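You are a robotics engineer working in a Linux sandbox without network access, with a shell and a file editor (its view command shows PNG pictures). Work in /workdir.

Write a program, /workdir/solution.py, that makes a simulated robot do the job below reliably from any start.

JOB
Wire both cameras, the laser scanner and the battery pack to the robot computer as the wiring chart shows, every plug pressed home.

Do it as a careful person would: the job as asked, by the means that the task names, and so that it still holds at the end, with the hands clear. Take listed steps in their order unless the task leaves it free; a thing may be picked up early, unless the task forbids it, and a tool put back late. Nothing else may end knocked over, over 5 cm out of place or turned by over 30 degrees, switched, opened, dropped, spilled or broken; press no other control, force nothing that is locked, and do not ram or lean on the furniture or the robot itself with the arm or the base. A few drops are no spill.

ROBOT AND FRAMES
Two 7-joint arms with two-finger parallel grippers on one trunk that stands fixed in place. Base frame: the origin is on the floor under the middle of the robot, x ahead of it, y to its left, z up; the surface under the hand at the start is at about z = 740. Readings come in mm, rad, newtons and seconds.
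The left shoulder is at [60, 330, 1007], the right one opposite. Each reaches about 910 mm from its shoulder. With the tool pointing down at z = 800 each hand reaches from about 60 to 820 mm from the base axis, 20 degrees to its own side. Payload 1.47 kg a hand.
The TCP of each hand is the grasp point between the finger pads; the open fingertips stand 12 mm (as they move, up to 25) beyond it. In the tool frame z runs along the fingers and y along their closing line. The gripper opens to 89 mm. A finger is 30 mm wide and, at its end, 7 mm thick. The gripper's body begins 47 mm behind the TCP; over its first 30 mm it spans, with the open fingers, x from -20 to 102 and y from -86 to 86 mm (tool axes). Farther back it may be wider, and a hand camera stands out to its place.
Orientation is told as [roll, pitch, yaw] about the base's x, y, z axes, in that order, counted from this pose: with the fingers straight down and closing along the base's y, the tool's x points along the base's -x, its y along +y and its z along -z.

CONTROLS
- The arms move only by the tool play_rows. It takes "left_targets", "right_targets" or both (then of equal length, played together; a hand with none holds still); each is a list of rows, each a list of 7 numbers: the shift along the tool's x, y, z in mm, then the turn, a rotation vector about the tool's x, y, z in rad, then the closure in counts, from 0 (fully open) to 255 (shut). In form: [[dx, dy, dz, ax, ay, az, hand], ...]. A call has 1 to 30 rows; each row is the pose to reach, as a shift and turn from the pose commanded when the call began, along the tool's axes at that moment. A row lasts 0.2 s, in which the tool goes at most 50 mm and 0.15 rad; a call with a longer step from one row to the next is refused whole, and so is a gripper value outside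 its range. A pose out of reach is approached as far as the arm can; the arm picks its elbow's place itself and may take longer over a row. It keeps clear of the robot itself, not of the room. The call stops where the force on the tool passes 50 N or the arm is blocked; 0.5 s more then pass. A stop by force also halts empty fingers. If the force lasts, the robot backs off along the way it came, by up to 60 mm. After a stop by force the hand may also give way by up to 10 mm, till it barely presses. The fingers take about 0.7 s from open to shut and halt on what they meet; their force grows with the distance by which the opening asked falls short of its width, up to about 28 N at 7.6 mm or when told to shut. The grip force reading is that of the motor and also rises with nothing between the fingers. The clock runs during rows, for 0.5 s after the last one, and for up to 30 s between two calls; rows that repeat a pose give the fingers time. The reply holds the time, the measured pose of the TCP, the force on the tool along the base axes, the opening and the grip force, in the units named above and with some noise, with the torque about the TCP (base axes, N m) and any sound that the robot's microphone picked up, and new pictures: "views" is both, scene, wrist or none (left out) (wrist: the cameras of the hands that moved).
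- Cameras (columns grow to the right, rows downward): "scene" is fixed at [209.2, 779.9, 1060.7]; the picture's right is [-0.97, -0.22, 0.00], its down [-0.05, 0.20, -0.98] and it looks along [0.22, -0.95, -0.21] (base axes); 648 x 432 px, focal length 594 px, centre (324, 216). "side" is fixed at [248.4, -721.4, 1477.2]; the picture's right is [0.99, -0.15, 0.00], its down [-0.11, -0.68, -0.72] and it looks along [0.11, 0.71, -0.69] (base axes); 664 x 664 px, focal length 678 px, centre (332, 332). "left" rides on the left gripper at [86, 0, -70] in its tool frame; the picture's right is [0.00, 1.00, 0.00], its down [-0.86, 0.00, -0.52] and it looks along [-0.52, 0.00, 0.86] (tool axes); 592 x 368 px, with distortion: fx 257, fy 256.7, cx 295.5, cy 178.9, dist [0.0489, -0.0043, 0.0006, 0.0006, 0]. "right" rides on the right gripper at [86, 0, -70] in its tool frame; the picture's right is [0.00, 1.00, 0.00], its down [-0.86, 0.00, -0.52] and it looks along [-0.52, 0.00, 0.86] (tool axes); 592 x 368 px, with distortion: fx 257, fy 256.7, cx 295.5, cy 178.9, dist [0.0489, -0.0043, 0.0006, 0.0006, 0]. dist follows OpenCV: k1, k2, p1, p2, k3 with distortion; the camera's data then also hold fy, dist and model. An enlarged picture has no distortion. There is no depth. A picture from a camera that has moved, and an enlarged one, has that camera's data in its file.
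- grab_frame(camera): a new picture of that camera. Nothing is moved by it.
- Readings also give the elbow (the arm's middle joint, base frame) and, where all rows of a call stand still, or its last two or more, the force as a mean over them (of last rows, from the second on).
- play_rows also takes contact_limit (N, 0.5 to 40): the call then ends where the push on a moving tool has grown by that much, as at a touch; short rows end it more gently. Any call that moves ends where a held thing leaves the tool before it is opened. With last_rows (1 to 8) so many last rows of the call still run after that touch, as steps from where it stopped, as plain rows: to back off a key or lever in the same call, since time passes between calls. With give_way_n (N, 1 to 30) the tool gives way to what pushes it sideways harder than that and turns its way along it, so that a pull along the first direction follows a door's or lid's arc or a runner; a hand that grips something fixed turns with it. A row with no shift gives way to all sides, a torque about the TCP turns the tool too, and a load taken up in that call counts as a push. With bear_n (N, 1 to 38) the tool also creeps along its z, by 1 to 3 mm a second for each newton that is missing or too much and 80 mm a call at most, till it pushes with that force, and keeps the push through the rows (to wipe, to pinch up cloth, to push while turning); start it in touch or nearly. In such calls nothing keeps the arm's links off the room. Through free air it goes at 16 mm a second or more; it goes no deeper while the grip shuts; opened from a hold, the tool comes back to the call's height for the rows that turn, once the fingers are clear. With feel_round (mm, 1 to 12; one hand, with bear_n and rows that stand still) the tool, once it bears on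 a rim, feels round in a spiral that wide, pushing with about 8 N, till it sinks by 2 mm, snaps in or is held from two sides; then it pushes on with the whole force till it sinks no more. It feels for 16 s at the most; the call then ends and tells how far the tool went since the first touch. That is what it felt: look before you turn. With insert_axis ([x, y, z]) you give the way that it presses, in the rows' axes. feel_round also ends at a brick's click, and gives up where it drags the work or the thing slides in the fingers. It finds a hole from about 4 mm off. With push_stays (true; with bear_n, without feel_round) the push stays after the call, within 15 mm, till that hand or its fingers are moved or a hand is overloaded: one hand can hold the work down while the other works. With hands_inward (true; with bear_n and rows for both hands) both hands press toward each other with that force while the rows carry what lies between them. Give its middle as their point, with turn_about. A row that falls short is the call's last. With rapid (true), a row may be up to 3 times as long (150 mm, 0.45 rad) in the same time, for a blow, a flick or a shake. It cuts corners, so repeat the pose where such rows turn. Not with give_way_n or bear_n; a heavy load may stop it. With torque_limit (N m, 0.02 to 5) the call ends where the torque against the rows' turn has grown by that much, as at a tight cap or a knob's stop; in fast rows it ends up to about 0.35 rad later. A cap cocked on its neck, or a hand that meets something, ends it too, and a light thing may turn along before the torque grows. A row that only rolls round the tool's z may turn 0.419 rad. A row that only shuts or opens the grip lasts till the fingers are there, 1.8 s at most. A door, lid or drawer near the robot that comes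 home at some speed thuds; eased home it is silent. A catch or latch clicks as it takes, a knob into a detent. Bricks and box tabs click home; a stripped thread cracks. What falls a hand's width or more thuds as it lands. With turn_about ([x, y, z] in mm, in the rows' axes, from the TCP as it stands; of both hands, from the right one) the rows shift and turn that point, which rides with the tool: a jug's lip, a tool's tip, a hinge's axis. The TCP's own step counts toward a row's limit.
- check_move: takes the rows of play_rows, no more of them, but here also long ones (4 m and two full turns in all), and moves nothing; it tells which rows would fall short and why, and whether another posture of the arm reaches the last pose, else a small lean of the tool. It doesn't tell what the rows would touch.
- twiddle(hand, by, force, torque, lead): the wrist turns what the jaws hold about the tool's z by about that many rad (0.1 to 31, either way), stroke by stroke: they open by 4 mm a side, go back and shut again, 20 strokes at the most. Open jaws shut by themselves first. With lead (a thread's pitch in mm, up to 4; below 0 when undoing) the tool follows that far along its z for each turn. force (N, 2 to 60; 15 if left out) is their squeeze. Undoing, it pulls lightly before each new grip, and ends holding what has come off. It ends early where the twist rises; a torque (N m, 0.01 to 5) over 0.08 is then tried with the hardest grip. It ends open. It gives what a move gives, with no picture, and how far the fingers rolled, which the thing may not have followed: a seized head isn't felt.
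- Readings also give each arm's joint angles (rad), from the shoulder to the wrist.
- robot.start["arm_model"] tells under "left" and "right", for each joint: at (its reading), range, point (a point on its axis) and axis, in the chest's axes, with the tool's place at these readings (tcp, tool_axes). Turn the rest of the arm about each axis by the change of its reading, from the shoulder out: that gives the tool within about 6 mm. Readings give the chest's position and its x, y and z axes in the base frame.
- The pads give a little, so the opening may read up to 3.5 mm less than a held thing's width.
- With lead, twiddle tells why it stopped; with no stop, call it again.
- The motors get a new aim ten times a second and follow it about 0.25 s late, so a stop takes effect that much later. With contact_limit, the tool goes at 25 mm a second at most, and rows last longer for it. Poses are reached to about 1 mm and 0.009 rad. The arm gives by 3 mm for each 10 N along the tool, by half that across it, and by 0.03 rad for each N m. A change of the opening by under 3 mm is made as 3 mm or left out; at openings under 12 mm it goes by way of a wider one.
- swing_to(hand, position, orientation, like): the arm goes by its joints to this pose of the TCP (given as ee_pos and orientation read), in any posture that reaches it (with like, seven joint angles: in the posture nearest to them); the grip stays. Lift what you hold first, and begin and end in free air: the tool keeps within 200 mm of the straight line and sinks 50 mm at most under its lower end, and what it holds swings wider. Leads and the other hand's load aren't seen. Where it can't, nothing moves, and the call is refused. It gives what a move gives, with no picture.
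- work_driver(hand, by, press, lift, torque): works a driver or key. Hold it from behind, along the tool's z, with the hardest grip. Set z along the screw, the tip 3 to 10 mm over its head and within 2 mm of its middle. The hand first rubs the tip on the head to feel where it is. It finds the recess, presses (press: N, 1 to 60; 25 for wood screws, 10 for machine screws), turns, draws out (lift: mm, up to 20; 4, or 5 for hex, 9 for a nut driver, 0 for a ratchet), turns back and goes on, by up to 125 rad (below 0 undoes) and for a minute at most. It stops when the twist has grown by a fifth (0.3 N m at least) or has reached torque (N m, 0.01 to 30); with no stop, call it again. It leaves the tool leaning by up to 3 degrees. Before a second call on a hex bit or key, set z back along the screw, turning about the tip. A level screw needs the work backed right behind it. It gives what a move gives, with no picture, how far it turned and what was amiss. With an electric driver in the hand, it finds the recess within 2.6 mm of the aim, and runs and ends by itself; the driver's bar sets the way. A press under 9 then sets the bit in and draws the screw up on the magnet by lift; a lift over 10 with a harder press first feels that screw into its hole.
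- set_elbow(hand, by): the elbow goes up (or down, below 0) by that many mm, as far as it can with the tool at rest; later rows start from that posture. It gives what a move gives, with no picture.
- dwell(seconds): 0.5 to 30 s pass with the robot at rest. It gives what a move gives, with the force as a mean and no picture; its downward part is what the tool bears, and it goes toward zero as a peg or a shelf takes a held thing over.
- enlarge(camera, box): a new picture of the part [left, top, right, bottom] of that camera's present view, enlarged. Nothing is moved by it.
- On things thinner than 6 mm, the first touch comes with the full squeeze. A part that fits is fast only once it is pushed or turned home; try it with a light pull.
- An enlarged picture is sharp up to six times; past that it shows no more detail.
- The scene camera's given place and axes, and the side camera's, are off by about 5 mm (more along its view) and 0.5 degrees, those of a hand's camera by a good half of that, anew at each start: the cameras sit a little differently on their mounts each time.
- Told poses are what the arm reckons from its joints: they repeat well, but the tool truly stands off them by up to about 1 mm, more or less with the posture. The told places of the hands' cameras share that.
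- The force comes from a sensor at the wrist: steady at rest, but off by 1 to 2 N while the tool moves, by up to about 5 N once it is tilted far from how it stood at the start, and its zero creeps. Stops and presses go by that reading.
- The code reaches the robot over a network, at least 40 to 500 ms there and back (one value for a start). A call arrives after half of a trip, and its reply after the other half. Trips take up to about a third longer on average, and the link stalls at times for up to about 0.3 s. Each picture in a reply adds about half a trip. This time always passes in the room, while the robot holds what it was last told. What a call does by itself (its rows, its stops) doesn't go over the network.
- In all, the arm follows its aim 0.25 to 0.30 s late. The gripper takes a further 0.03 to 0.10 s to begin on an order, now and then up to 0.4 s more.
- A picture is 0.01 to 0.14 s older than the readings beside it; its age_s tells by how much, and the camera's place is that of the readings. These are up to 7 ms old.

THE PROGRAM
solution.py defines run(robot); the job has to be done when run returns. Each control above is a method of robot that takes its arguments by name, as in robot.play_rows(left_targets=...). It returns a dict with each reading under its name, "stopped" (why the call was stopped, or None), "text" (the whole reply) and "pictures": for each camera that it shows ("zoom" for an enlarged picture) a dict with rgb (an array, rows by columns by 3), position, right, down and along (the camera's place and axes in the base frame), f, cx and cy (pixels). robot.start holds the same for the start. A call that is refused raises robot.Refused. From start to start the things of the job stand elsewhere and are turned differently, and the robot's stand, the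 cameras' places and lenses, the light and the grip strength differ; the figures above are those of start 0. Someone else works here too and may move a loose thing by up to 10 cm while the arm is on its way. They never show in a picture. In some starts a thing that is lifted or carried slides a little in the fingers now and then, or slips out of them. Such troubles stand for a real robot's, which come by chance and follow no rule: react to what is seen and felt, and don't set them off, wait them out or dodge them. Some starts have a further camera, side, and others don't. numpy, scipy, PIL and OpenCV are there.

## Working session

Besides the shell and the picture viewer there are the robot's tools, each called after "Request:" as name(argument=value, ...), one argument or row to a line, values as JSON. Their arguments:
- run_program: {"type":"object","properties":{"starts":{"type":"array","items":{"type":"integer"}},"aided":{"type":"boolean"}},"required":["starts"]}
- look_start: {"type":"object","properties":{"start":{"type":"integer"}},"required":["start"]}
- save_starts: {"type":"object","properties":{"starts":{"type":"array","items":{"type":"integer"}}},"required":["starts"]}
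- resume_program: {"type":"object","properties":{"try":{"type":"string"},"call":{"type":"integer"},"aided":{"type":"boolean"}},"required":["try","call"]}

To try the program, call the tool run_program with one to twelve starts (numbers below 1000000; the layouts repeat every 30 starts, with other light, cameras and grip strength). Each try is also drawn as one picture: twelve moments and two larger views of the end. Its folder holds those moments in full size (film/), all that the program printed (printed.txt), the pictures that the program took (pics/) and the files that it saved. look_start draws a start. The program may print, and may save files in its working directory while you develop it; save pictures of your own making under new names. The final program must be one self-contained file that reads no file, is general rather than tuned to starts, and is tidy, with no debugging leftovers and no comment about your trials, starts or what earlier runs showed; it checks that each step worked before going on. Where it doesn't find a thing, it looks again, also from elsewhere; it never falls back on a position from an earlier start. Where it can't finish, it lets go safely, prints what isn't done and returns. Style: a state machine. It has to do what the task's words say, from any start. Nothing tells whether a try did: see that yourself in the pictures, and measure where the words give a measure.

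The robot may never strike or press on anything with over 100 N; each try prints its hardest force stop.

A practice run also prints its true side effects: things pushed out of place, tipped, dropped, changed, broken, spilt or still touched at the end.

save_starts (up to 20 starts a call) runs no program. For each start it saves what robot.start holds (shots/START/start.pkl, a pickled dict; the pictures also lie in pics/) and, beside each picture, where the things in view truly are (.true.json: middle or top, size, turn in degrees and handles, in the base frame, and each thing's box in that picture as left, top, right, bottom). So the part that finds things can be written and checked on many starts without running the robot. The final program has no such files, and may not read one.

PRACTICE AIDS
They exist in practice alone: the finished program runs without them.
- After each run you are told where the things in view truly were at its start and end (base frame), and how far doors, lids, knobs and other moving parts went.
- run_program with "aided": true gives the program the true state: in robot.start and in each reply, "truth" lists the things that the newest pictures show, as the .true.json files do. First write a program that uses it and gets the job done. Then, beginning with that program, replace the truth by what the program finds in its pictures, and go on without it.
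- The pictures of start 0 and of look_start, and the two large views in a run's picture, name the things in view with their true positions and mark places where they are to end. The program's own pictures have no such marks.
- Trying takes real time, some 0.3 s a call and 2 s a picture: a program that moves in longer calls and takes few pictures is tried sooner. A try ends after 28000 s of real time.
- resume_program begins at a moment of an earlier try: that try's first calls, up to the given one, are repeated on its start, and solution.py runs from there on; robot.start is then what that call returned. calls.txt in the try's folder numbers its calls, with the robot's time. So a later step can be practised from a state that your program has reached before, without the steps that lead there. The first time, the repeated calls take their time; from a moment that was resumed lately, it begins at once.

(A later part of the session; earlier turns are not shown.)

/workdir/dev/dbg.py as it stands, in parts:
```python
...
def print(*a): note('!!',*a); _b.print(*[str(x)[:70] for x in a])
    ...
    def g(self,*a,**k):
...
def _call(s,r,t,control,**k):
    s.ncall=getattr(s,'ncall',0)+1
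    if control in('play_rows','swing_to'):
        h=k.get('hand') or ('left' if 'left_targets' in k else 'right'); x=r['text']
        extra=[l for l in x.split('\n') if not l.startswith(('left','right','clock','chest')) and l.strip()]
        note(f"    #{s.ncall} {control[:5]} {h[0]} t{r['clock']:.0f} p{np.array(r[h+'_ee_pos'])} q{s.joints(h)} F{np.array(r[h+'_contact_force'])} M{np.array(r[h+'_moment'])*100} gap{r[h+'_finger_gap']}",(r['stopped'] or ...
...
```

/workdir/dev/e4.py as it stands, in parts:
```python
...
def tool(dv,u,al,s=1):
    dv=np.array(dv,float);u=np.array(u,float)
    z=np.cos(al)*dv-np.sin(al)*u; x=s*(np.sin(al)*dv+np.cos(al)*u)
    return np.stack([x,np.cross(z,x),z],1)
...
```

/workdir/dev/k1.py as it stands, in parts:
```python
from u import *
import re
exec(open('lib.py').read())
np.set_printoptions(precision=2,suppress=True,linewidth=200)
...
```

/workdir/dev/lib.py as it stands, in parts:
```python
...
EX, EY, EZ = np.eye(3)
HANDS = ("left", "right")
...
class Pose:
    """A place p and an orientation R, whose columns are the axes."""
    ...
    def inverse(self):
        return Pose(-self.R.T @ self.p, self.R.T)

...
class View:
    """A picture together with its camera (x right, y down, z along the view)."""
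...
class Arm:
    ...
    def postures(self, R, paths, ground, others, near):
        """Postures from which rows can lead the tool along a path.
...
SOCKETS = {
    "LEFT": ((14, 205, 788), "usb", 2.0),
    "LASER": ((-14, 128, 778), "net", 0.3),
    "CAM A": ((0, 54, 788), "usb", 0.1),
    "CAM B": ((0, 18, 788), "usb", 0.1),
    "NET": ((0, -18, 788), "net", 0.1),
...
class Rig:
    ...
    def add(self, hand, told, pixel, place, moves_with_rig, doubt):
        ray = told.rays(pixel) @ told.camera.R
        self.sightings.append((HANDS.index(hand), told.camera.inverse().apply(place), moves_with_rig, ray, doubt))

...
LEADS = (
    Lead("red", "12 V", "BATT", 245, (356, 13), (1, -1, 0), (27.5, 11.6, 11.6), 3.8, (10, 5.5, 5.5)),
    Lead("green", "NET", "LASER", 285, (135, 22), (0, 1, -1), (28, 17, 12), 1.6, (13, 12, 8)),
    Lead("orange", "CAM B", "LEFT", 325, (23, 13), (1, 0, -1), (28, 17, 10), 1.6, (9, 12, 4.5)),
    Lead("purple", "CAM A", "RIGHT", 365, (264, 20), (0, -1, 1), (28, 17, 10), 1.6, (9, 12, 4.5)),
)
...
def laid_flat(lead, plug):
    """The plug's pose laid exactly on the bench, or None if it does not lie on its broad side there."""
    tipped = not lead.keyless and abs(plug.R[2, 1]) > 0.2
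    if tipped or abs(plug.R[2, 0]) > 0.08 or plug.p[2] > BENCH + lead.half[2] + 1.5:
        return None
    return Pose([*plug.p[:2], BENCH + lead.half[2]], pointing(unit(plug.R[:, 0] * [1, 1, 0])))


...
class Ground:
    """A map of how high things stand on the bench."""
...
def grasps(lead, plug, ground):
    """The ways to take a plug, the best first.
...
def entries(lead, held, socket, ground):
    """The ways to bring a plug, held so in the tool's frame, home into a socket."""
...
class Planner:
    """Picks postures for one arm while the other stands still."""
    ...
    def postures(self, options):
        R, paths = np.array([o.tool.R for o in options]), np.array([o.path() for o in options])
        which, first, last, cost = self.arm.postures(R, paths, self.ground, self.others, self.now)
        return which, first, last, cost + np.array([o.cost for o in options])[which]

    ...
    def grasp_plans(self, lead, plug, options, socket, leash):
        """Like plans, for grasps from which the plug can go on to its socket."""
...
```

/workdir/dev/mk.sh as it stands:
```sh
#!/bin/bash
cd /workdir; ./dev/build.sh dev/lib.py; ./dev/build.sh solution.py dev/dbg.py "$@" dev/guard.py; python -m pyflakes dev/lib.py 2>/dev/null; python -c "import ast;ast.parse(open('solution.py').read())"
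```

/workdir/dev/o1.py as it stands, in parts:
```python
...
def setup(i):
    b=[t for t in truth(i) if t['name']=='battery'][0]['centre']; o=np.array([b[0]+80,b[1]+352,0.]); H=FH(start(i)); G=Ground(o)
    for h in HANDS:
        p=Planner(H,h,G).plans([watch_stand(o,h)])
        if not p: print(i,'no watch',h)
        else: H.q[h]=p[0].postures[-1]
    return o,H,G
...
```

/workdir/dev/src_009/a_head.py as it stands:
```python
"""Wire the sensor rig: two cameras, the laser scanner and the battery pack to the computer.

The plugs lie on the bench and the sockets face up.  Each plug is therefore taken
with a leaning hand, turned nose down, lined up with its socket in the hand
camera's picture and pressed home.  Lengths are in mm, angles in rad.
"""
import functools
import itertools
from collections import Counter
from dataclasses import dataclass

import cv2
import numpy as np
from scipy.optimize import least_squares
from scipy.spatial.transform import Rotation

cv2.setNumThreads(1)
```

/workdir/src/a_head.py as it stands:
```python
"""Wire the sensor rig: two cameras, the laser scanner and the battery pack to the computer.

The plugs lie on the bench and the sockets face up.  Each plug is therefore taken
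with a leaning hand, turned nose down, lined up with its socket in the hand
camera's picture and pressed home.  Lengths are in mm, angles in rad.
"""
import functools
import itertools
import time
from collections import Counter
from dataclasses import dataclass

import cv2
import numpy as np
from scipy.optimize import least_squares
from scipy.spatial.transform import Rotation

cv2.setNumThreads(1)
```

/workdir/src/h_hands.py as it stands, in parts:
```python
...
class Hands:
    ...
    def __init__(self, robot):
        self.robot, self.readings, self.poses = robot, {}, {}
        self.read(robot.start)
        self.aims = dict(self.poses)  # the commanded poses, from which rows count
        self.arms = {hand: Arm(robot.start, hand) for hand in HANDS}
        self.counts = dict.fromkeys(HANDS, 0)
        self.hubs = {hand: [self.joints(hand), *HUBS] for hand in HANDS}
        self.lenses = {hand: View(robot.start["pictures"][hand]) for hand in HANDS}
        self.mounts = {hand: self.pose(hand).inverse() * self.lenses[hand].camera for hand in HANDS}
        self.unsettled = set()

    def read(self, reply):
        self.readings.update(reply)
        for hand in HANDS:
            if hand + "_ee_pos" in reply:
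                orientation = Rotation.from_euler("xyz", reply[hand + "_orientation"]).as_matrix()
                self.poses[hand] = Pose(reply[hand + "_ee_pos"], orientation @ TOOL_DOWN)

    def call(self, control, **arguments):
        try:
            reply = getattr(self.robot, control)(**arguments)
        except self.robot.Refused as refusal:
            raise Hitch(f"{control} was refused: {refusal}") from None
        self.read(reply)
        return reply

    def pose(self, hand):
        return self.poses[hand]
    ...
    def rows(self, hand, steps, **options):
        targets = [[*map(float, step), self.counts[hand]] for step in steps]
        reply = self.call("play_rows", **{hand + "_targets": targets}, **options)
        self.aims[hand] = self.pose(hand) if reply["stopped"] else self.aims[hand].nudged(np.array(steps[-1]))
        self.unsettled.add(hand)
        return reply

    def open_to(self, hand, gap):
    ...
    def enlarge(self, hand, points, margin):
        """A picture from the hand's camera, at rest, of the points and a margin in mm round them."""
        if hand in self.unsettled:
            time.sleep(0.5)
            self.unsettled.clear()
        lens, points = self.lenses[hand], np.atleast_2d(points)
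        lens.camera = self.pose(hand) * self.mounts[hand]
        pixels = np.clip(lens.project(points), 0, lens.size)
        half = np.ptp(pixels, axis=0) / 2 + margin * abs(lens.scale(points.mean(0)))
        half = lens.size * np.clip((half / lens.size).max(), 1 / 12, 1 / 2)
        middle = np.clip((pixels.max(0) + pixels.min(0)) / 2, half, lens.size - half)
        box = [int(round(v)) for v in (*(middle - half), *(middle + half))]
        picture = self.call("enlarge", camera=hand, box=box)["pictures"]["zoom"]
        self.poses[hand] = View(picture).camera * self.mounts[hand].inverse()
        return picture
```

```bash
cd /workdir; python - <<'E'
p='src/h_hands.py'; s=open(p).read()
def rep(a,b):
    global s
    assert s.count(a)==1,(s.count(a),a); s=s.replace(a,b)
rep('''        if hand in self.unsettled:
            time.sleep(0.5)
            self.unsettled.clear()
''','''        if hand in self.unsettled:
            self.call("dwell", seconds=0.5)
            self.unsettled.clear()
''')
rep('''        self.poses[hand] = View(picture).camera * self.mounts[hand].inverse()
        return picture
''','''        return dict(picture, position=lens.camera.p, **dict(zip(("right", "down", "along"), lens.camera.R.T)))
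''')
rep('''        self.unsettled.add(hand)
        return reply
''','''        self.unsettled.clear()
        return reply
''')
rep('''        self.read(reply)
        return reply
''','''        self.read(reply)
        self.sounds += re.findall(r"\\b(snap|pop)\\b", " ".join(re.findall(r"heard:(.*)", reply["text"])))
        return reply
''')
rep("        self.unsettled = set()\n","        self.unsettled, self.sounds = set(), []\n")
open(p,'w').write(s)
p='src/a_head.py'; s=open(p).read(); rep("import time\n","import re\n"); open(p,'w').write(s)
p='dev/dbg.py'; s=open(p).read()
rep("if not l.startswith(('left','right','clock','chest'))","if not l.startswith(('left','right','clock','chest','stops so far','stopped'))")
open(p,'w').write(s)
E
./dev/mk.sh; cd dev; cat > o5.py <<'E'
from o3 import *
def case(run,s,k,o,home):
    _,H,G=setup(s); K=pickle.load(open(glob.glob(f'/workdir/runs/{run}_start{s}/k{k:03d}_*.pkl')[0],'rb'))
    L=[l for l in LEADS if l.name==K['lead'][1]][0]; P=Pose(*K['pose'][1:]); o=np.array([*o,0.]); G=Ground(o,home)
    P=laid_flat(L,P) or P
    sock=[n for n in (L.port,L.device) if n not in home][0]; an=[o+SOCKETS[n][0]+38*EZ for n in (L.port,L.device) if n in home][0]
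    op=grasps(L,P,G); print(run,s,k,L.name,sock,P.p-o,[(g.style,round(g.cost,1)) for g in op[:8]],len(op))
    for h in HANDS:
        pl=Planner(H,h,G); w,f,l,c=pl.postures(op[:12]) if op else ([],[],[],[])
        print(' ',h,'grasp postures',{int(i):round(c[w==i].min()) for i in np.unique(w)},'entries',[ (lambda e: e and (lambda c: len(c) and round(c.min()))(pl.postures(e)[3]))(entries(L,g.tool.inverse()*P,o+SOCKETS[sock][0],G)) for g in op[:12]])
        for leash in ((an,0.8*L.length+30),(an,np.inf)):
            print('    ',[(round(p.cost),p.option.style) for n in (6,30) for p in pl.grasp_plans(L,P,op[:n],o+SOCKETS[sock][0],leash)[:1]])
if __name__=='__main__':
  case('012',7,24,(625,22),['12 V','BATT','LASER'])
  case('012',1,38,(475,122),['12 V','LASER'])
  case('012',0,48,(475,-28),['12 V','BATT','LASER'])
  case('012',1,50,(475,122),['12 V','LASER','CAM B'])
  case('012',1,72,(475,122),['12 V','LASER','CAM B','LEFT','RIGHT'])
  case('012',4,60,(625,72),['NET','LASER','CAM B','RIGHT'])
E
python o5.py 2>&1 | sed 's/np.float64//g' | cut -c1-260 | head -50
```

```text
['watch_left', 'near_left', 'far_left', 'fing_left', 'watch_right', 'near_right', 'far_right', 'fing_right', 'plug0_left', 'plug0_right', 'plug1_left', 'plug1_right', 'plug2_left', 'plug2_right', 'pre_left', 'prez_left', 'hov_left', 'other_left', 'low_left', '
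1 [475. 120.   0.]
4 [625.  70.   0.]
6 [525.  70.   0.]
15 [525. -80.   0.]
012 7 24 green NET [ -74.06 -113.76  754.1 ] [((-1, 72), (0.8)), ((1, 55), (0.9)), ((1, 63), (1.0)), ((-1, 62), (1.0)), ((1, 45), (1.4)), ((1, 55), (1.7)), ((1, 63), (1.8)), ((-1, 62), (1.8))] 27
  left grasp postures {0: 2, 1: 1, 2: 4, 3: 3, 4: 2, 5: 2, 6: 3, 7: 3, 8: 3, 9: 3, 10: 4, 11: 6} entries [[], [], [], [], [], [], [], [], [], [], [], 0]
     [(11, (-1, 72))]
     [(11, (-1, 72))]
  right grasp postures {0: 1, 1: 1, 2: 1, 3: 1, 4: 2, 5: 2, 6: 2, 7: 2, 8: 4, 9: 3, 10: 3, 11: 3} entries [[], [], [], [], [], [], [], [], [], [], [], 0]
     [(7, (-1, 72))]
     [(7, (-1, 72))]
012 1 38 green NET [-95.97 -99.84 752.86] [((1, 45), (0.0)), ((1, 55), (0.0)), ((-1, 72), (0.0)), ((1, 35), (0.5)), ((-1, 84), (0.5)), ((1, 45), (0.8)), ((1, 55), (0.8)), ((-1, 72), (0.8))] 38
  left grasp postures {0: 0, 1: 0, 2: 1, 3: 1, 4: 3, 5: 1, 6: 1, 7: 1, 9: 1, 10: 2, 11: 1} entries [[], [], [], [], [], [], [], [], 6, 4, [], []]
     [(10, (1, 45))]
     [(10, (1, 45))]
  right grasp postures {0: 0, 1: 0, 2: 0, 3: 3, 4: 0, 5: 1, 6: 1, 7: 1, 8: 1, 9: 1, 10: 1, 11: 1} entries [[], [], [], [], [], [], [], [], 0, 0, [], []]
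     [(3, (1, 55))]
     [(3, (1, 55))]
012 0 48 green NET [-125.93  -94.44  751.21] [((1, 45), (1.5)), ((1, 55), (1.5)), ((-1, 72), (1.5)), ((1, 35), (2.0)), ((-1, 84), (2.0)), ((1, 45), (2.3)), ((1, 45), (2.3)), ((1, 55), (2.3))] 41
  left grasp postures {0: 2, 1: 2, 2: 2, 3: 2, 4: 2, 5: 2, 6: 2, 7: 2, 8: 2, 9: 2, 10: 2, 11: 2} entries [[], [], [], [], [], [], [], [], [], [], [], []]
     []
     []
  right grasp postures {0: 2, 1: 2, 2: 2, 3: 2, 4: 3, 5: 2, 6: 2, 7: 3, 8: 3, 9: 2, 10: 2, 11: 3} entries [[], [], [], [], [], [], [], [], [], [], [], []]
     []
     []
012 1 50 orange LEFT [-171.4  -174.38  746.71] [((-1, 72), (0.0)), ((-1, 84), (0.5)), ((1, 45), (0.9)), ((-1, 84), (1.3)), ((-1, 84), (1.3)), ((1, 55), (1.4)), ((1, 63), (1.8)), ((-1, 72), (3.1))] 26
  left grasp postures {0: 0, 1: 4, 2: 1, 3: 19, 4: 1, 5: 1, 6: 2, 7: 3, 8: 5, 9: 9, 10: 6, 11: 9} entries [0, 0, 9, 0, 0, 0, 0, 0, 5, 0, 11, 5]
     [(35, (1, 45))]
     [(35, (1, 45))]
  right grasp postures {0: 0, 1: 0, 2: 1, 3: 1, 4: 1, 5: 1, 6: 2, 7: 3, 8: 5, 9: 5, 10: 6, 11: 7} entries [19, 0, 19, 9, 0, 10, 15, 0, 0, 10, 0, 5]
     [(25, (-1, 84)), (25, (-1, 84))]
     [(25, (-1, 84)), (25, (-1, 84))]
012 1 72 purple CAM A [-128.2    67.36  745.  ] [((-1, 84), (0.5)), ((-1, 72), (0.9)), ((-1, 84), (1.6)), ((-1, 84), (1.6)), ((1, 55), (4.0)), ((1, 63), (4.3)), ((-1, 72), (10.2)), ((-1, 72), (10.2))] 12
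  left grasp postures {0: 0, 1: 1, 2: 2, 3: 2, 4: 4, 5: 5, 6: 10, 7: 10, 8: 11, 9: 11, 10: 13, 11: 12} entries [[], [], [], 0, [], [], [], 17, [], [], [], 0]
     [(48, (-1, 72))]
     [(48, (-1, 72))]
  right grasp postures {0: 0, 1: 1, 2: 2, 3: 2, 4: 4, 5: 4, 6: 10, 7: 10, 8: 10, 9: 11, 10: 12, 11: 12} entries [[], [], [], 4, [], [], [], 5, [], [], [], 4]
     [(16, (-1, 84)), (16, (-1, 84))]
     [(16, (-1, 84)), (16, (-1, 84))]
012 4 60 purple CAM A [-75.14  82.81 754.66] [((1, 45), (0.0)), ((1, 55), (0.0)), ((-1, 72), (0.0)), ((-1, 84), (0.5)), ((1, 45), (0.8)), ((1, 45), (0.8)), ((1, 55), (0.8)), ((1, 55), (0.8))] 42
  left grasp postures {0: 0, 1: 0, 2: 0, 3: 0, 4: 1, 5: 1, 6: 1, 7: 1, 8: 1, 9: 1, 10: 1, 11: 1} entries [[], [], [], [], [], [], [], [], [], [], [], []]
     [(9, (-1, 62))]
     [(9, (-1, 62))]
  right grasp postures {0: 0, 1: 0, 2: 0, 3: 1, 4: 1, 5: 1, 6: 1, 7: 1, 8: 2, 9: 1, 10: 1, 11: 1} entries [[], [], [], [], [], [], [], [], [], [], [], []]
     [(8, (1, 55))]
     [(8, (1, 55))]
```

```bash
cd /workdir && wc -l src/*.py dev/*.py dev/*.sh && cat src/a_head.py src/b_geom.py
```

```text
    19 src/a_head.py
   114 src/b_geom.py
   131 src/c_arm.py
    42 src/d_hand.py
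   158 src/e_rig.py
   286 src/f_plug.py
   276 src/g_plan.py
   114 src/h_hands.py
   333 src/j_job.py
    70 dev/base0.py
    11 dev/c1.py
    95 dev/dbg.py
    18 dev/e1.py
    30 dev/e2.py
    42 dev/e3.py
    57 dev/e4.py
    12 dev/e5.py
    21 dev/f1.py
    25 dev/guard.py
    11 dev/h1.py
    16 dev/h2.py
    16 dev/k1.py
    36 dev/kin.py
  1473 dev/lib.py
    15 dev/mont.py
    28 dev/o1.py
    29 dev/o2.py
    29 dev/o3.py
    12 dev/o4.py
    19 dev/o5.py
    37 dev/p1.py
    38 dev/p2.py
    18 dev/p3.py
     8 dev/r1.py
    14 dev/s1.py
    15 dev/s2.py
    36 dev/s3.py
    14 dev/s4.py
    18 dev/t1.py
    26 dev/t2.py
    14 dev/t3.py
     6 dev/t4.py
    24 dev/t5.py
    16 dev/u.py
    10 dev/v1.py
     8 dev/w1.py
    21 dev/w2.py
    13 dev/w3.py
    16 dev/w4.py
    22 dev/x1.py
    33 dev/x2.py
     3 dev/build.sh
     2 dev/mk.sh
     4 dev/show.sh
  3954 total
"""Wire the sensor rig: two cameras, the laser scanner and the battery pack to the computer.

The plugs lie on the bench and the sockets face up.  Each plug is therefore taken
with a leaning hand, turned nose down, lined up with its socket in the hand
camera's picture and pressed home.  Lengths are in mm, angles in rad.
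"""
import functools
import itertools
import re
from collections import Counter
from dataclasses import dataclass

import cv2
import numpy as np
from scipy.optimize import least_squares
from scipy.spatial.transform import Rotation

cv2.setNumThreads(1)

# ---------------------------------------------------------------- geometry

EX, EY, EZ = np.eye(3)
HANDS = ("left", "right")
SIDE = {"left": 1.0, "right": -1.0}
TOOL_DOWN = np.diag([-1.0, 1.0, -1.0])


def unit(v):
    v = np.asarray(v, float)
    return v / np.linalg.norm(v, axis=-1, keepdims=True)


def turn(vector):
    return Rotation.from_rotvec(vector).as_matrix()


def turn_vector(matrix):
    return Rotation.from_matrix(matrix).as_rotvec()


def angle_between(a, b):
    """Angle between two orientations."""
    trace = np.einsum("...ij,...ij->...", a, b)
    return np.arccos(np.clip((trace - 1) / 2, -1, 1))


class Pose:
    """A place p and an orientation R, whose columns are the axes."""

    def __init__(self, p, R):
        self.p, self.R = np.array(p, float), np.array(R, float)

    def __mul__(self, other):
        return Pose(self.p + self.R @ other.p, self.R @ other.R)

    def inverse(self):
        return Pose(-self.R.T @ self.p, self.R.T)

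    def apply(self, points):
        return np.asarray(points, float) @ self.R.T + self.p

    def shifted(self, by):
        return Pose(self.p + by, self.R)

    def nudged(self, step):
        """Shifted by step[:3] and turned by step[3:6], both in its own axes."""
        return self * Pose(step[:3], turn(step[3:6]))

    def toward(self, other, share):
        swing = turn_vector(self.R.T @ other.R)
        return Pose(self.p + share * (other.p - self.p), self.R @ turn(share * swing))


class View:
    """A picture together with its camera (x right, y down, z along the view)."""

    def __init__(self, picture, mount_error=None):
        self.rgb = np.ascontiguousarray(picture["rgb"][:, :, :3])
        u, _, vt = np.linalg.svd(np.stack([picture[k] for k in ("right", "down", "along")], 1))
        self.camera = Pose(picture["position"], u @ vt)
        if mount_error is not None:
            self.camera = self.camera * mount_error
        self.f = np.array([picture["f"], picture.get("fy", picture["f"])], float)
        self.centre = np.array([picture["cx"], picture["cy"]], float) - 0.5
        self.dist = np.array(picture.get("dist", np.zeros(5)), float)
        self.size = np.array(self.rgb.shape[1::-1])
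        self.colours = {}
        self.covers = []  # outlines of what stands in front of the plugs

    def project(self, points):
        local = (np.asarray(points, float) - self.camera.p) @ self.camera.R
        flat = local[..., :2] / np.maximum(local[..., 2:], 1e-3)
        if self.dist.any():
            r2 = np.minimum((flat ** 2).sum(-1, keepdims=True), 4.0)
            flat = flat * (1 + self.dist[0] * r2 + self.dist[1] * r2 ** 2)
        return self.centre + self.f * flat

    def rays(self, pixels):
        bent = (np.asarray(pixels, float) - self.centre) / self.f
        flat = bent
        for _ in range(5 if self.dist.any() else 0):
            r2 = (flat ** 2).sum(-1, keepdims=True)
            flat = bent / (1 + self.dist[0] * r2 + self.dist[1] * r2 ** 2)
        return unit(np.concatenate([flat, np.ones_like(flat[..., :1])], -1)) @ self.camera.R.T

    def on_level(self, pixels, z):
        rays = self.rays(pixels)
        return self.camera.p + rays * (z - self.camera.p[2]) / np.minimum(rays[..., 2:], -1e-3)

    def scale(self, point):
        """Pixels to the mm at that point."""
        return self.f[0] / ((point - self.camera.p) @ self.camera.R[:, 2])

    def shows(self, pixels, margin=0):
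        return ((pixels >= margin) & (pixels <= self.size - 1 - margin)).all(-1)


def sample(image, pixels):
    """Values of an image at fractional pixels; zero outside of it."""
    pixels = np.clip(np.asarray(pixels, np.float32), -9, 9000)
    flat = pixels.reshape(-1, 2)
    count = len(flat)
    grid = np.zeros((-(-count // 1024) * 1024, 2), np.float32)
    grid[:count] = flat
    values = cv2.remap(image, grid.reshape(-1, 1024, 2), None, cv2.INTER_LINEAR)
    return values.reshape(-1, *image.shape[2:])[:count].reshape(pixels.shape[:-1] + image.shape[2:])


def level_grid(xs, ys, z):
    x, y = np.meshgrid(xs, ys, indexing="ij")
    return np.stack([x, y, np.full(x.shape, float(z))], -1)
```

```bash
cd /workdir && cat src/h_hands.py src/j_job.py
```

```text
# ---------------------------------------------------------------- driving the robot

# Postures with the hand high and in the clear, by way of which an arm can go round.
HUBS = np.array([[1.1, 0, 0, 1.9, 0, 0.8, 0], [1.1, 0, 0, 1.9, 1.6, 0.3, -1.6], [1.1, 0, 0, 1.9, -1.6, 0.3, 1.6]])


class Hitch(Exception):
    """A step did not work out; the message says how."""


class Hands:
    """The robot's two hands and their cameras."""

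    def __init__(self, robot):
        self.robot, self.readings, self.poses = robot, {}, {}
        self.read(robot.start)
        self.aims = dict(self.poses)  # the commanded poses, from which rows count
        self.arms = {hand: Arm(robot.start, hand) for hand in HANDS}
        self.counts = dict.fromkeys(HANDS, 0)
        self.hubs = {hand: [self.joints(hand), *HUBS] for hand in HANDS}
        self.lenses = {hand: View(robot.start["pictures"][hand]) for hand in HANDS}
        self.mounts = {hand: self.pose(hand).inverse() * self.lenses[hand].camera for hand in HANDS}
        self.unsettled, self.sounds = set(), []

    def read(self, reply):
        self.readings.update(reply)
        for hand in HANDS:
            if hand + "_ee_pos" in reply:
                orientation = Rotation.from_euler("xyz", reply[hand + "_orientation"]).as_matrix()
                self.poses[hand] = Pose(reply[hand + "_ee_pos"], orientation @ TOOL_DOWN)

    def call(self, control, **arguments):
        try:
            reply = getattr(self.robot, control)(**arguments)
        except self.robot.Refused as refusal:
            raise Hitch(f"{control} was refused: {refusal}") from None
        self.read(reply)
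        self.sounds += re.findall(r"\b(snap|pop)\b", " ".join(re.findall(r"heard:(.*)", reply["text"])))
        return reply

    def pose(self, hand):
        return self.poses[hand]

    def joints(self, hand):
        return np.array(self.readings[hand + "_joint angles"])

    def gap(self, hand):
        return self.readings[hand + "_finger_gap"]

    def force(self, hand):
        return np.array(self.readings[hand + "_contact_force"])

    def rows(self, hand, steps, **options):
        targets = [[*map(float, step), self.counts[hand]] for step in steps]
        reply = self.call("play_rows", **{hand + "_targets": targets}, **options)
        self.aims[hand] = self.pose(hand) if reply["stopped"] else self.aims[hand].nudged(np.array(steps[-1]))
        self.unsettled.clear()
        return reply

    def open_to(self, hand, gap):
        self.counts[hand] = int(np.clip(round((88.8 - gap) / 0.349), 0, 255))
        self.rows(hand, np.zeros((1, 6)))

    def shut(self, hand):
        self.counts[hand] = 255
        self.rows(hand, np.zeros((3, 6)))

    def slide(self, hand, *poses, stride=22.0, **options):
        """Go in straight lines through the poses; returns how far from the last the tool ends."""
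        start, before, steps = self.aims[hand].inverse(), self.aims[hand], []
        for pose in poses:
            count = int(max(np.linalg.norm(pose.p - before.p) / stride, angle_between(pose.R, before.R) / 0.09)) + 1
            for k in range(1, count + 1):
                step = start * before.toward(pose, k / count)
                steps.append([*step.p, *turn_vector(step.R)])
            before = pose
        self.rows(hand, steps[:29] + steps[:29][-1:], **options)
        return np.linalg.norm(self.pose(hand).p - before.p)

    def move(self, hand, *poses, **options):
        """Like slide, through what is to be free air."""
        miss = self.slide(hand, *poses, **options)
        if miss > 2.5 and not self.readings["stopped"]:
            self.aims[hand] = self.pose(hand)
            miss = self.slide(hand, poses[-1], **options)
        if miss > 6:
            raise Hitch(f"the {hand} hand ended {miss:.0f} mm short ({self.readings['stopped']})")

    def swing(self, hand, postures):
        for joints in postures:
            (p,), (R,), _, _ = self.arms[hand].forward(joints[None])
            orientation = Rotation.from_matrix(R @ TOOL_DOWN).as_euler("xyz")
            reply = self.call("swing_to", hand=hand, position=p.tolist(), orientation=orientation.tolist(),
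                              like=joints.tolist())
            self.aims[hand] = self.pose(hand) if reply["stopped"] else Pose(p, R)
            self.unsettled.add(hand)
            if reply["stopped"] or np.linalg.norm(self.pose(hand).p - p) > 15:
                raise Hitch(f"the {hand} arm's swing was cut short ({reply['stopped']})")

    def enlarge(self, hand, points, margin):
        """A picture from the hand's camera, at rest, of the points and a margin in mm round them."""
        if hand in self.unsettled:
            self.call("dwell", seconds=0.5)
            self.unsettled.clear()
        lens, points = self.lenses[hand], np.atleast_2d(points)
        lens.camera = self.pose(hand) * self.mounts[hand]
        pixels = np.clip(lens.project(points), 0, lens.size)
        half = np.ptp(pixels, axis=0) / 2 + margin * abs(lens.scale(points.mean(0)))
        half = lens.size * np.clip((half / lens.size).max(), 1 / 12, 1 / 2)
        middle = np.clip((pixels.max(0) + pixels.min(0)) / 2, half, lens.size - half)
        box = [int(round(v)) for v in (*(middle - half), *(middle + half))]
        picture = self.call("enlarge", camera=hand, box=box)["pictures"]["zoom"]
        return dict(picture, position=lens.camera.p, **dict(zip(("right", "down", "along"), lens.camera.R.T)))

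# ---------------------------------------------------------------- the job

HITCHES_PER_LEAD = 8
MOST_STATES = 500


@dataclass
class Task:
    """One plug on its way into one socket."""
    lead: Lead
    socket: str
    plug: Pose
    hand: str
    plans: list
    leash: tuple
    grasp: Grasp = None
    held: Pose = None    # the plug in the tool's frame
    entry: Entry = None
    hole: np.ndarray = None
    searches: int = 0


class Job:
    """The state machine: each state is a method that returns the next one, or None at the end."""

    def __init__(self, robot):
        self.hands, self.rig, self.task = Hands(robot), None, None
        self.home = set()
        self.hitches = Counter()

    def run(self):
        state = self.locate
        for _ in range(MOST_STATES):
            try:
                state = state()
            except Hitch as hitch:
                print(f"{state.__name__}: {hitch}")
                self.hitches[self.task.lead.name if self.task else None] += 1
                state = self.recover if self.rig and self.hitches[None] < 4 else None
            if state is None:
                break
        missing = [name for name in SOCKETS if name not in self.home]
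        print("Not done: no plug is home in " + ", ".join(missing) if missing else "All eight plugs are home.")

    # ---- helpers

    def ground(self):
        return Ground(self.rig.origin if self.rig else WORK_MIDDLE, self.home)

    def view(self, hand, points, margin):
        view = View(self.hands.enlarge(hand, points, margin), self.rig.mount_error(hand))
        tool = self.hands.pose(hand)
        view.covers = [hull(view, tool.apply(box))[1] for box in finger_boxes(self.hands.gap(hand))]
        return view

    def sight_sockets(self, hand, names, margin, reach):
        """Look at sockets, to know better where they are; returns the places of those seen."""
        picture = self.hands.enlarge(hand, [self.rig.socket(name) for name in names], margin)
        return self.rig.learn_sockets(picture, hand, [name for name in names if name not in self.home], reach)

    def follow(self, hand, plans):
        """Swing the arm by the first of the plans that the robot accepts; returns that plan's option."""
        start = self.hands.joints(hand)
        for plan in plans[:4]:
            try:
                self.hands.swing(hand, plan.postures)
                return plan.option
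            except Hitch:
                if np.abs(self.hands.joints(hand) - start).max() > 0.05:
                    raise
        raise Hitch(f"the {hand} arm finds no way")

    def go(self, hand, options, leash=None):
        """Swing the arm to the first place of the option that it reaches best."""
        return self.follow(hand, Planner(self.hands, hand, self.ground()).plans(options, leash))

    def watch(self, hand):
        stand = watch_stand(self.rig.origin, hand)
        if np.linalg.norm(self.hands.pose(hand).p - stand.tool.p) > 25:
            self.go(hand, [stand])

    def loose_leads(self):
        return [lead for lead in LEADS if not {lead.port, lead.device} <= self.home]

    def loose_plugs(self, lead, views):
        """The poses of the lead's plugs that are not home."""
        known = [seated(lead, self.rig.socket(name)).p for name in (lead.port, lead.device) if name in self.home]
        found = []
        for spot in thick_spots(views, lead, self.rig.origin, known):
            if len(found) + len(known) < 2 and all(np.linalg.norm(spot - plug.p) > 30 for plug in found):
                plug = find_plug([self.view(hand, spot, 45) for hand in HANDS], lead, spot)
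                if plug and all(np.linalg.norm(plug.p - p) > 9 for p in known + [other.p for other in found]):
                    found.append(laid_flat(lead, plug) or plug)
        for name in (lead.port, lead.device):
            for plug in [plug for plug in found if is_home(plug, seated(lead, self.rig.socket(name)))]:
                self.home.add(name)
                found.remove(plug)
        return found

    def plan_task(self, lead, views):
        """The next plug of that lead and how to take it; None if there is no way."""
        plugs = self.loose_plugs(lead, views)
        ground = self.ground()
        for view in views:
            ground.add_cords(view, [other for other in self.loose_leads() if other is not lead])
        sockets = [name for name in (lead.port, lead.device) if name not in self.home]
        anchors = [self.rig.socket(name) + 38 * EZ for name in (lead.port, lead.device) if name in self.home]
        leash = (anchors[0], 0.8 * lead.length + 30) if anchors else (self.rig.origin, np.inf)
        pairs = [(trailing_cost(lead, [p for p in plugs if p is not plug], self.rig.socket(name), self.rig.origin),
                  plug, name) for plug in plugs for name in sockets]
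        best, task = np.inf, None
        for cost, plug, socket in sorted(pairs, key=lambda pair: pair[0]):
            options = grasps(lead, plug, ground)[:6] if cost + 4 < best else []
            for hand in HANDS:
                planner = Planner(self.hands, hand, ground)
                plans = planner.grasp_plans(lead, plug, options, self.rig.socket(socket), leash)
                if plans and cost + plans[0].cost < best:
                    best, task = cost + plans[0].cost, Task(lead, socket, plug, hand, plans, leash)
        return task

    def measure_hold(self):
        """See how the plug sits in the fingers."""
        task, hands = self.task, self.hands
        lead, gap = task.lead, hands.gap(task.hand)
        if gap < 8:
            raise Hitch(f"the {lead.name} plug is not in the hand")
        view = self.view(task.hand, (hands.pose(task.hand) * task.held).apply([[-24, 0, 0], lead.nose]), 8)
        tool = hands.pose(task.hand)
        pose, shares = fit_held(view, lead, tool * task.held, tool, gap)
        if shares[0] < 0.45:
            raise Hitch(f"the {lead.name} plug is not seen in the hand")
        task.held = tool.inverse() * pose

    def aim(self, height):
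        """The tool's pose that holds the plug so far above its seat."""
        task = self.task
        return seated(task.lead, task.hole + height * EZ, task.entry.heading) * task.held.inverse()

    def height(self):
        """How far the plug in the hand stands above its seat."""
        return self.hands.pose(self.task.hand).p[2] - self.aim(0).p[2]

    # ---- states

    def locate(self):
        """Find the rig; if the first pictures do not show it, look from other places."""
        origin = find_rig(self.hands.lenses.values())
        for shift in ([0, 0, 0], [-60, 70, 0], [60, -70, 0]):
            if origin is None:
                for hand in HANDS:
                    self.go(hand, [watch_stand(WORK_MIDDLE + shift, hand, 100)])
                pictures = [self.hands.enlarge(hand, WORK_MIDDLE + BENCH * EZ, 220) for hand in HANDS]
                origin = find_rig([View(picture) for picture in pictures])
        if origin is None:
            raise Hitch("the rig is not in sight")
        self.rig = Rig(origin)
        return self.calibrate

    def calibrate(self):
        """Look at the sockets and at the fingertips, which tells how the cameras really sit."""
        hands, rig = self.hands, self.rig
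        for hand in HANDS:
            hands.open_to(hand, SHOW_GAP)
            self.watch(hand)
        for hand in HANDS:
            self.sight_sockets(hand, SOCKETS, 30, 15)
        for hand in HANDS:
            self.go(hand, [Stand(looking(rig.origin + [x, SIDE[hand] * y, 960], rig.origin + [-70, 0, BENCH], -EX))
                           for x in (-110, -70) for y in (-30, 20, 70)])
            for _ in range(4):
                picture = hands.enlarge(hand, hands.pose(hand).apply(SHOWN_CORNERS), 12)
                if rig.learn_fingers(picture, hand, hands.pose(hand), SHOWN_CORNERS):
                    break
                hands.move(hand, hands.pose(hand).shifted([-12, 9 * SIDE[hand], 0]))
            self.sight_sockets(hand, [lead.port for lead in LEADS], 20, 9)
            self.watch(hand)
        return self.choose

    def choose(self):
        """Look over the bench and settle on the next plug: a lead begun comes first, then one on top."""
        self.task, origin, loose = None, self.rig.origin, self.loose_leads()
        if not loose:
            return None
        bench = origin + [[x, y, BENCH] for x in (-300, 20) for y in (-300, 270)]
        views = [self.view(hand, bench, 0) for hand in HANDS]

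        def rank(lead):
            covers = sum(lies_under(view, lead, other, origin) for other in loose if other is not lead for view in views)
            return self.hitches[lead.name] // 3, not self.home & {lead.port, lead.device}, covers

        for lead in sorted(loose, key=rank):
            if self.hitches[lead.name] < HITCHES_PER_LEAD:
                self.task = self.plan_task(lead, views)
                if self.task:
                    return self.approach
        raise Hitch("no loose plug is in sight and within reach")

    def approach(self):
        """Bring the hand close over the plug and look at it once more."""
        task, hands = self.task, self.hands
        lead, hand = task.lead, task.hand
        hands.open_to(hand, task.plans[0].option.gap)
        planned = self.follow(hand, task.plans)
        hands.move(hand, Pose(planned.path()[1], planned.tool.R))
        close = self.view(hand, task.plug.p, 36)
        plug, shares = fit_near(close, lead, task.plug)
        if shares[0] < 0.6:
            raise Hitch(f"the {lead.name} plug is no longer where it was")
        ground = self.ground()
        ground.add_cords(close, [other for other in self.loose_leads() if other is not lead])

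        def change(grasp):
            return angle_between(grasp.tool.R, planned.tool.R)

        options = [grasp for grasp in grasps(lead, plug, ground) if change(grasp) < 0.5]
        if not options:
            raise Hitch(f"there is no room to take the {lead.name} plug from here")
        task.plug, task.grasp = plug, min(options, key=lambda grasp: grasp.cost + (change(grasp) / 0.1) ** 2)
        return self.take

    def take(self):
        """Lower the fingers round the plug, shut them and lift it."""
        task, hands = self.task, self.hands
        lead, hand, grasp = task.lead, task.hand, task.grasp
        hands.move(hand, grasp.tool.shifted(28 * grasp.back), grasp.tool.shifted(14 * grasp.back))
        if hands.slide(hand, grasp.tool, stride=3, contact_limit=6) > 3.5:
            raise Hitch(f"the fingers met something over the {lead.name} plug")
        task.held = squared(lead, hands.pose(hand).inverse() * task.plug)
        hands.shut(hand)
        if not 8 < hands.gap(hand) < 21:
            raise Hitch(f"the fingers did not shut on the {lead.name} plug")
        hands.move(hand, grasp.tool.shifted(10 * EZ), Pose(grasp.path()[3], grasp.tool.R), stride=16)
        self.measure_hold()
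        return self.carry

    def carry(self):
        """Turn the plug nose down, bring it over its socket and look at that."""
        task = self.task
        task.hole = self.rig.socket(task.socket)
        task.entry = self.go(task.hand, entries(task.lead, task.held, task.hole, self.ground()), task.leash)
        self.hands.move(task.hand, self.aim(45))
        seen = self.sight_sockets(task.hand, [task.socket], 18, 4)
        task.hole = seen.get(task.socket, task.hole)
        task.hole[2] = self.rig.socket(task.socket)[2]
        return self.align

    def align(self):
        """Set the plug's tip just over the hole, going by how the plug sits in the hand now."""
        task, hands = self.task, self.hands
        hands.move(task.hand, self.aim(task.lead.depth + 16))
        self.measure_hold()
        if angle_between(self.aim(0).R, hands.pose(task.hand).R) > 0.45:
            return self.carry
        hands.move(task.hand, self.aim(task.lead.depth + 10), self.aim(task.lead.depth + 4), stride=5)
        return self.probe

    def probe(self):
        """Feel for the hole with a light push."""
        task, hands = self.task, self.hands
        down = hands.pose(task.hand).R.T @ -EZ
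        reply = hands.rows(task.hand, np.zeros((5, 6)), bear_n=12, feel_round=3.5, insert_axis=down.tolist())
        if "snap" in reply["text"]:
            return self.release
        if self.height() < task.lead.depth - 2.5:
            return self.press
        return self.back_out

    def press(self):
        """Push the plug home step by step, giving way to the side."""
        task, hands = self.task, self.hands
        for _ in range(12):
            push = hands.force(task.hand)
            step = np.array([*np.clip(0.2 * push[:2], -1, 1), -2.5])
            hands.slide(task.hand, hands.aims[task.hand].shifted(step), stride=1.5)
            if "snap" in hands.readings["text"]:
                return self.release
            if hands.force(task.hand)[2] > 32 or hands.readings["stopped"] or self.height() < -3:
                break
        return self.release if self.height() < task.lead.depth - 4 else self.back_out

    def back_out(self):
        """Lift a plug that has missed its hole, to line it up anew."""
        task, hands = self.task, self.hands
        hands.move(task.hand, hands.pose(task.hand).shifted((task.lead.depth + 14 - self.height()) * EZ), stride=6)
        task.searches += 1
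        if task.searches >= 3:
            raise Hitch(f"the {task.lead.name} plug does not go into {task.socket}")
        return self.align

    def release(self):
        """Let go, draw the hand away and see that the plug is home."""
        task, hands = self.task, self.hands
        task.held, task.entry.tool = None, hands.pose(task.hand)
        hands.slide(task.hand, task.entry.tool)
        hands.open_to(task.hand, hands.gap(task.hand) + 8)
        aside, above = (Pose(place, task.entry.tool.R) for place in task.entry.path()[3:])
        hands.move(task.hand, aside, stride=12)
        home = seated(task.lead, self.rig.socket(task.socket), task.entry.heading)
        plug, shares = fit_plug([self.view(task.hand, home.p, 32)], task.lead, home)
        hands.move(task.hand, above)
        if shares[0] < 0.5 or not is_home(plug, home):
            raise Hitch(f"the {task.lead.name} plug is not home in {task.socket}")
        self.home.add(task.socket)
        self.watch(task.hand)
        return self.choose

    def lay_down(self):
        """Put the plug in the hand back where it was taken."""
        task, hands = self.task, self.hands
        if hands.pose(task.hand).p[2] > task.grasp.tool.p[2] + 20:
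            self.go(task.hand, [Stand(Pose(task.grasp.path()[3], task.grasp.tool.R))], task.leash)
            hands.move(task.hand, task.grasp.tool.shifted(25 * EZ))
            hands.slide(task.hand, task.grasp.tool.shifted(2 * EZ), stride=5, contact_limit=6)

    def recover(self):
        """Lay down what is held, free the hands and go back to look over the bench."""
        task, hands = self.task, self.hands
        if task and task.held and hands.gap(task.hand) > 8:
            task.held = None
            self.lay_down()
        if task:
            hands.open_to(task.hand, 30)
        for hand in HANDS:
            pose = hands.pose(hand)
            if pose.p[2] < TRAVEL_LEVEL - 10:
                hands.slide(hand, pose.shifted((TRAVEL_LEVEL - pose.p[2]) * EZ))
            self.watch(hand)
        return self.choose


def run(robot):
    Job(robot).run()
```

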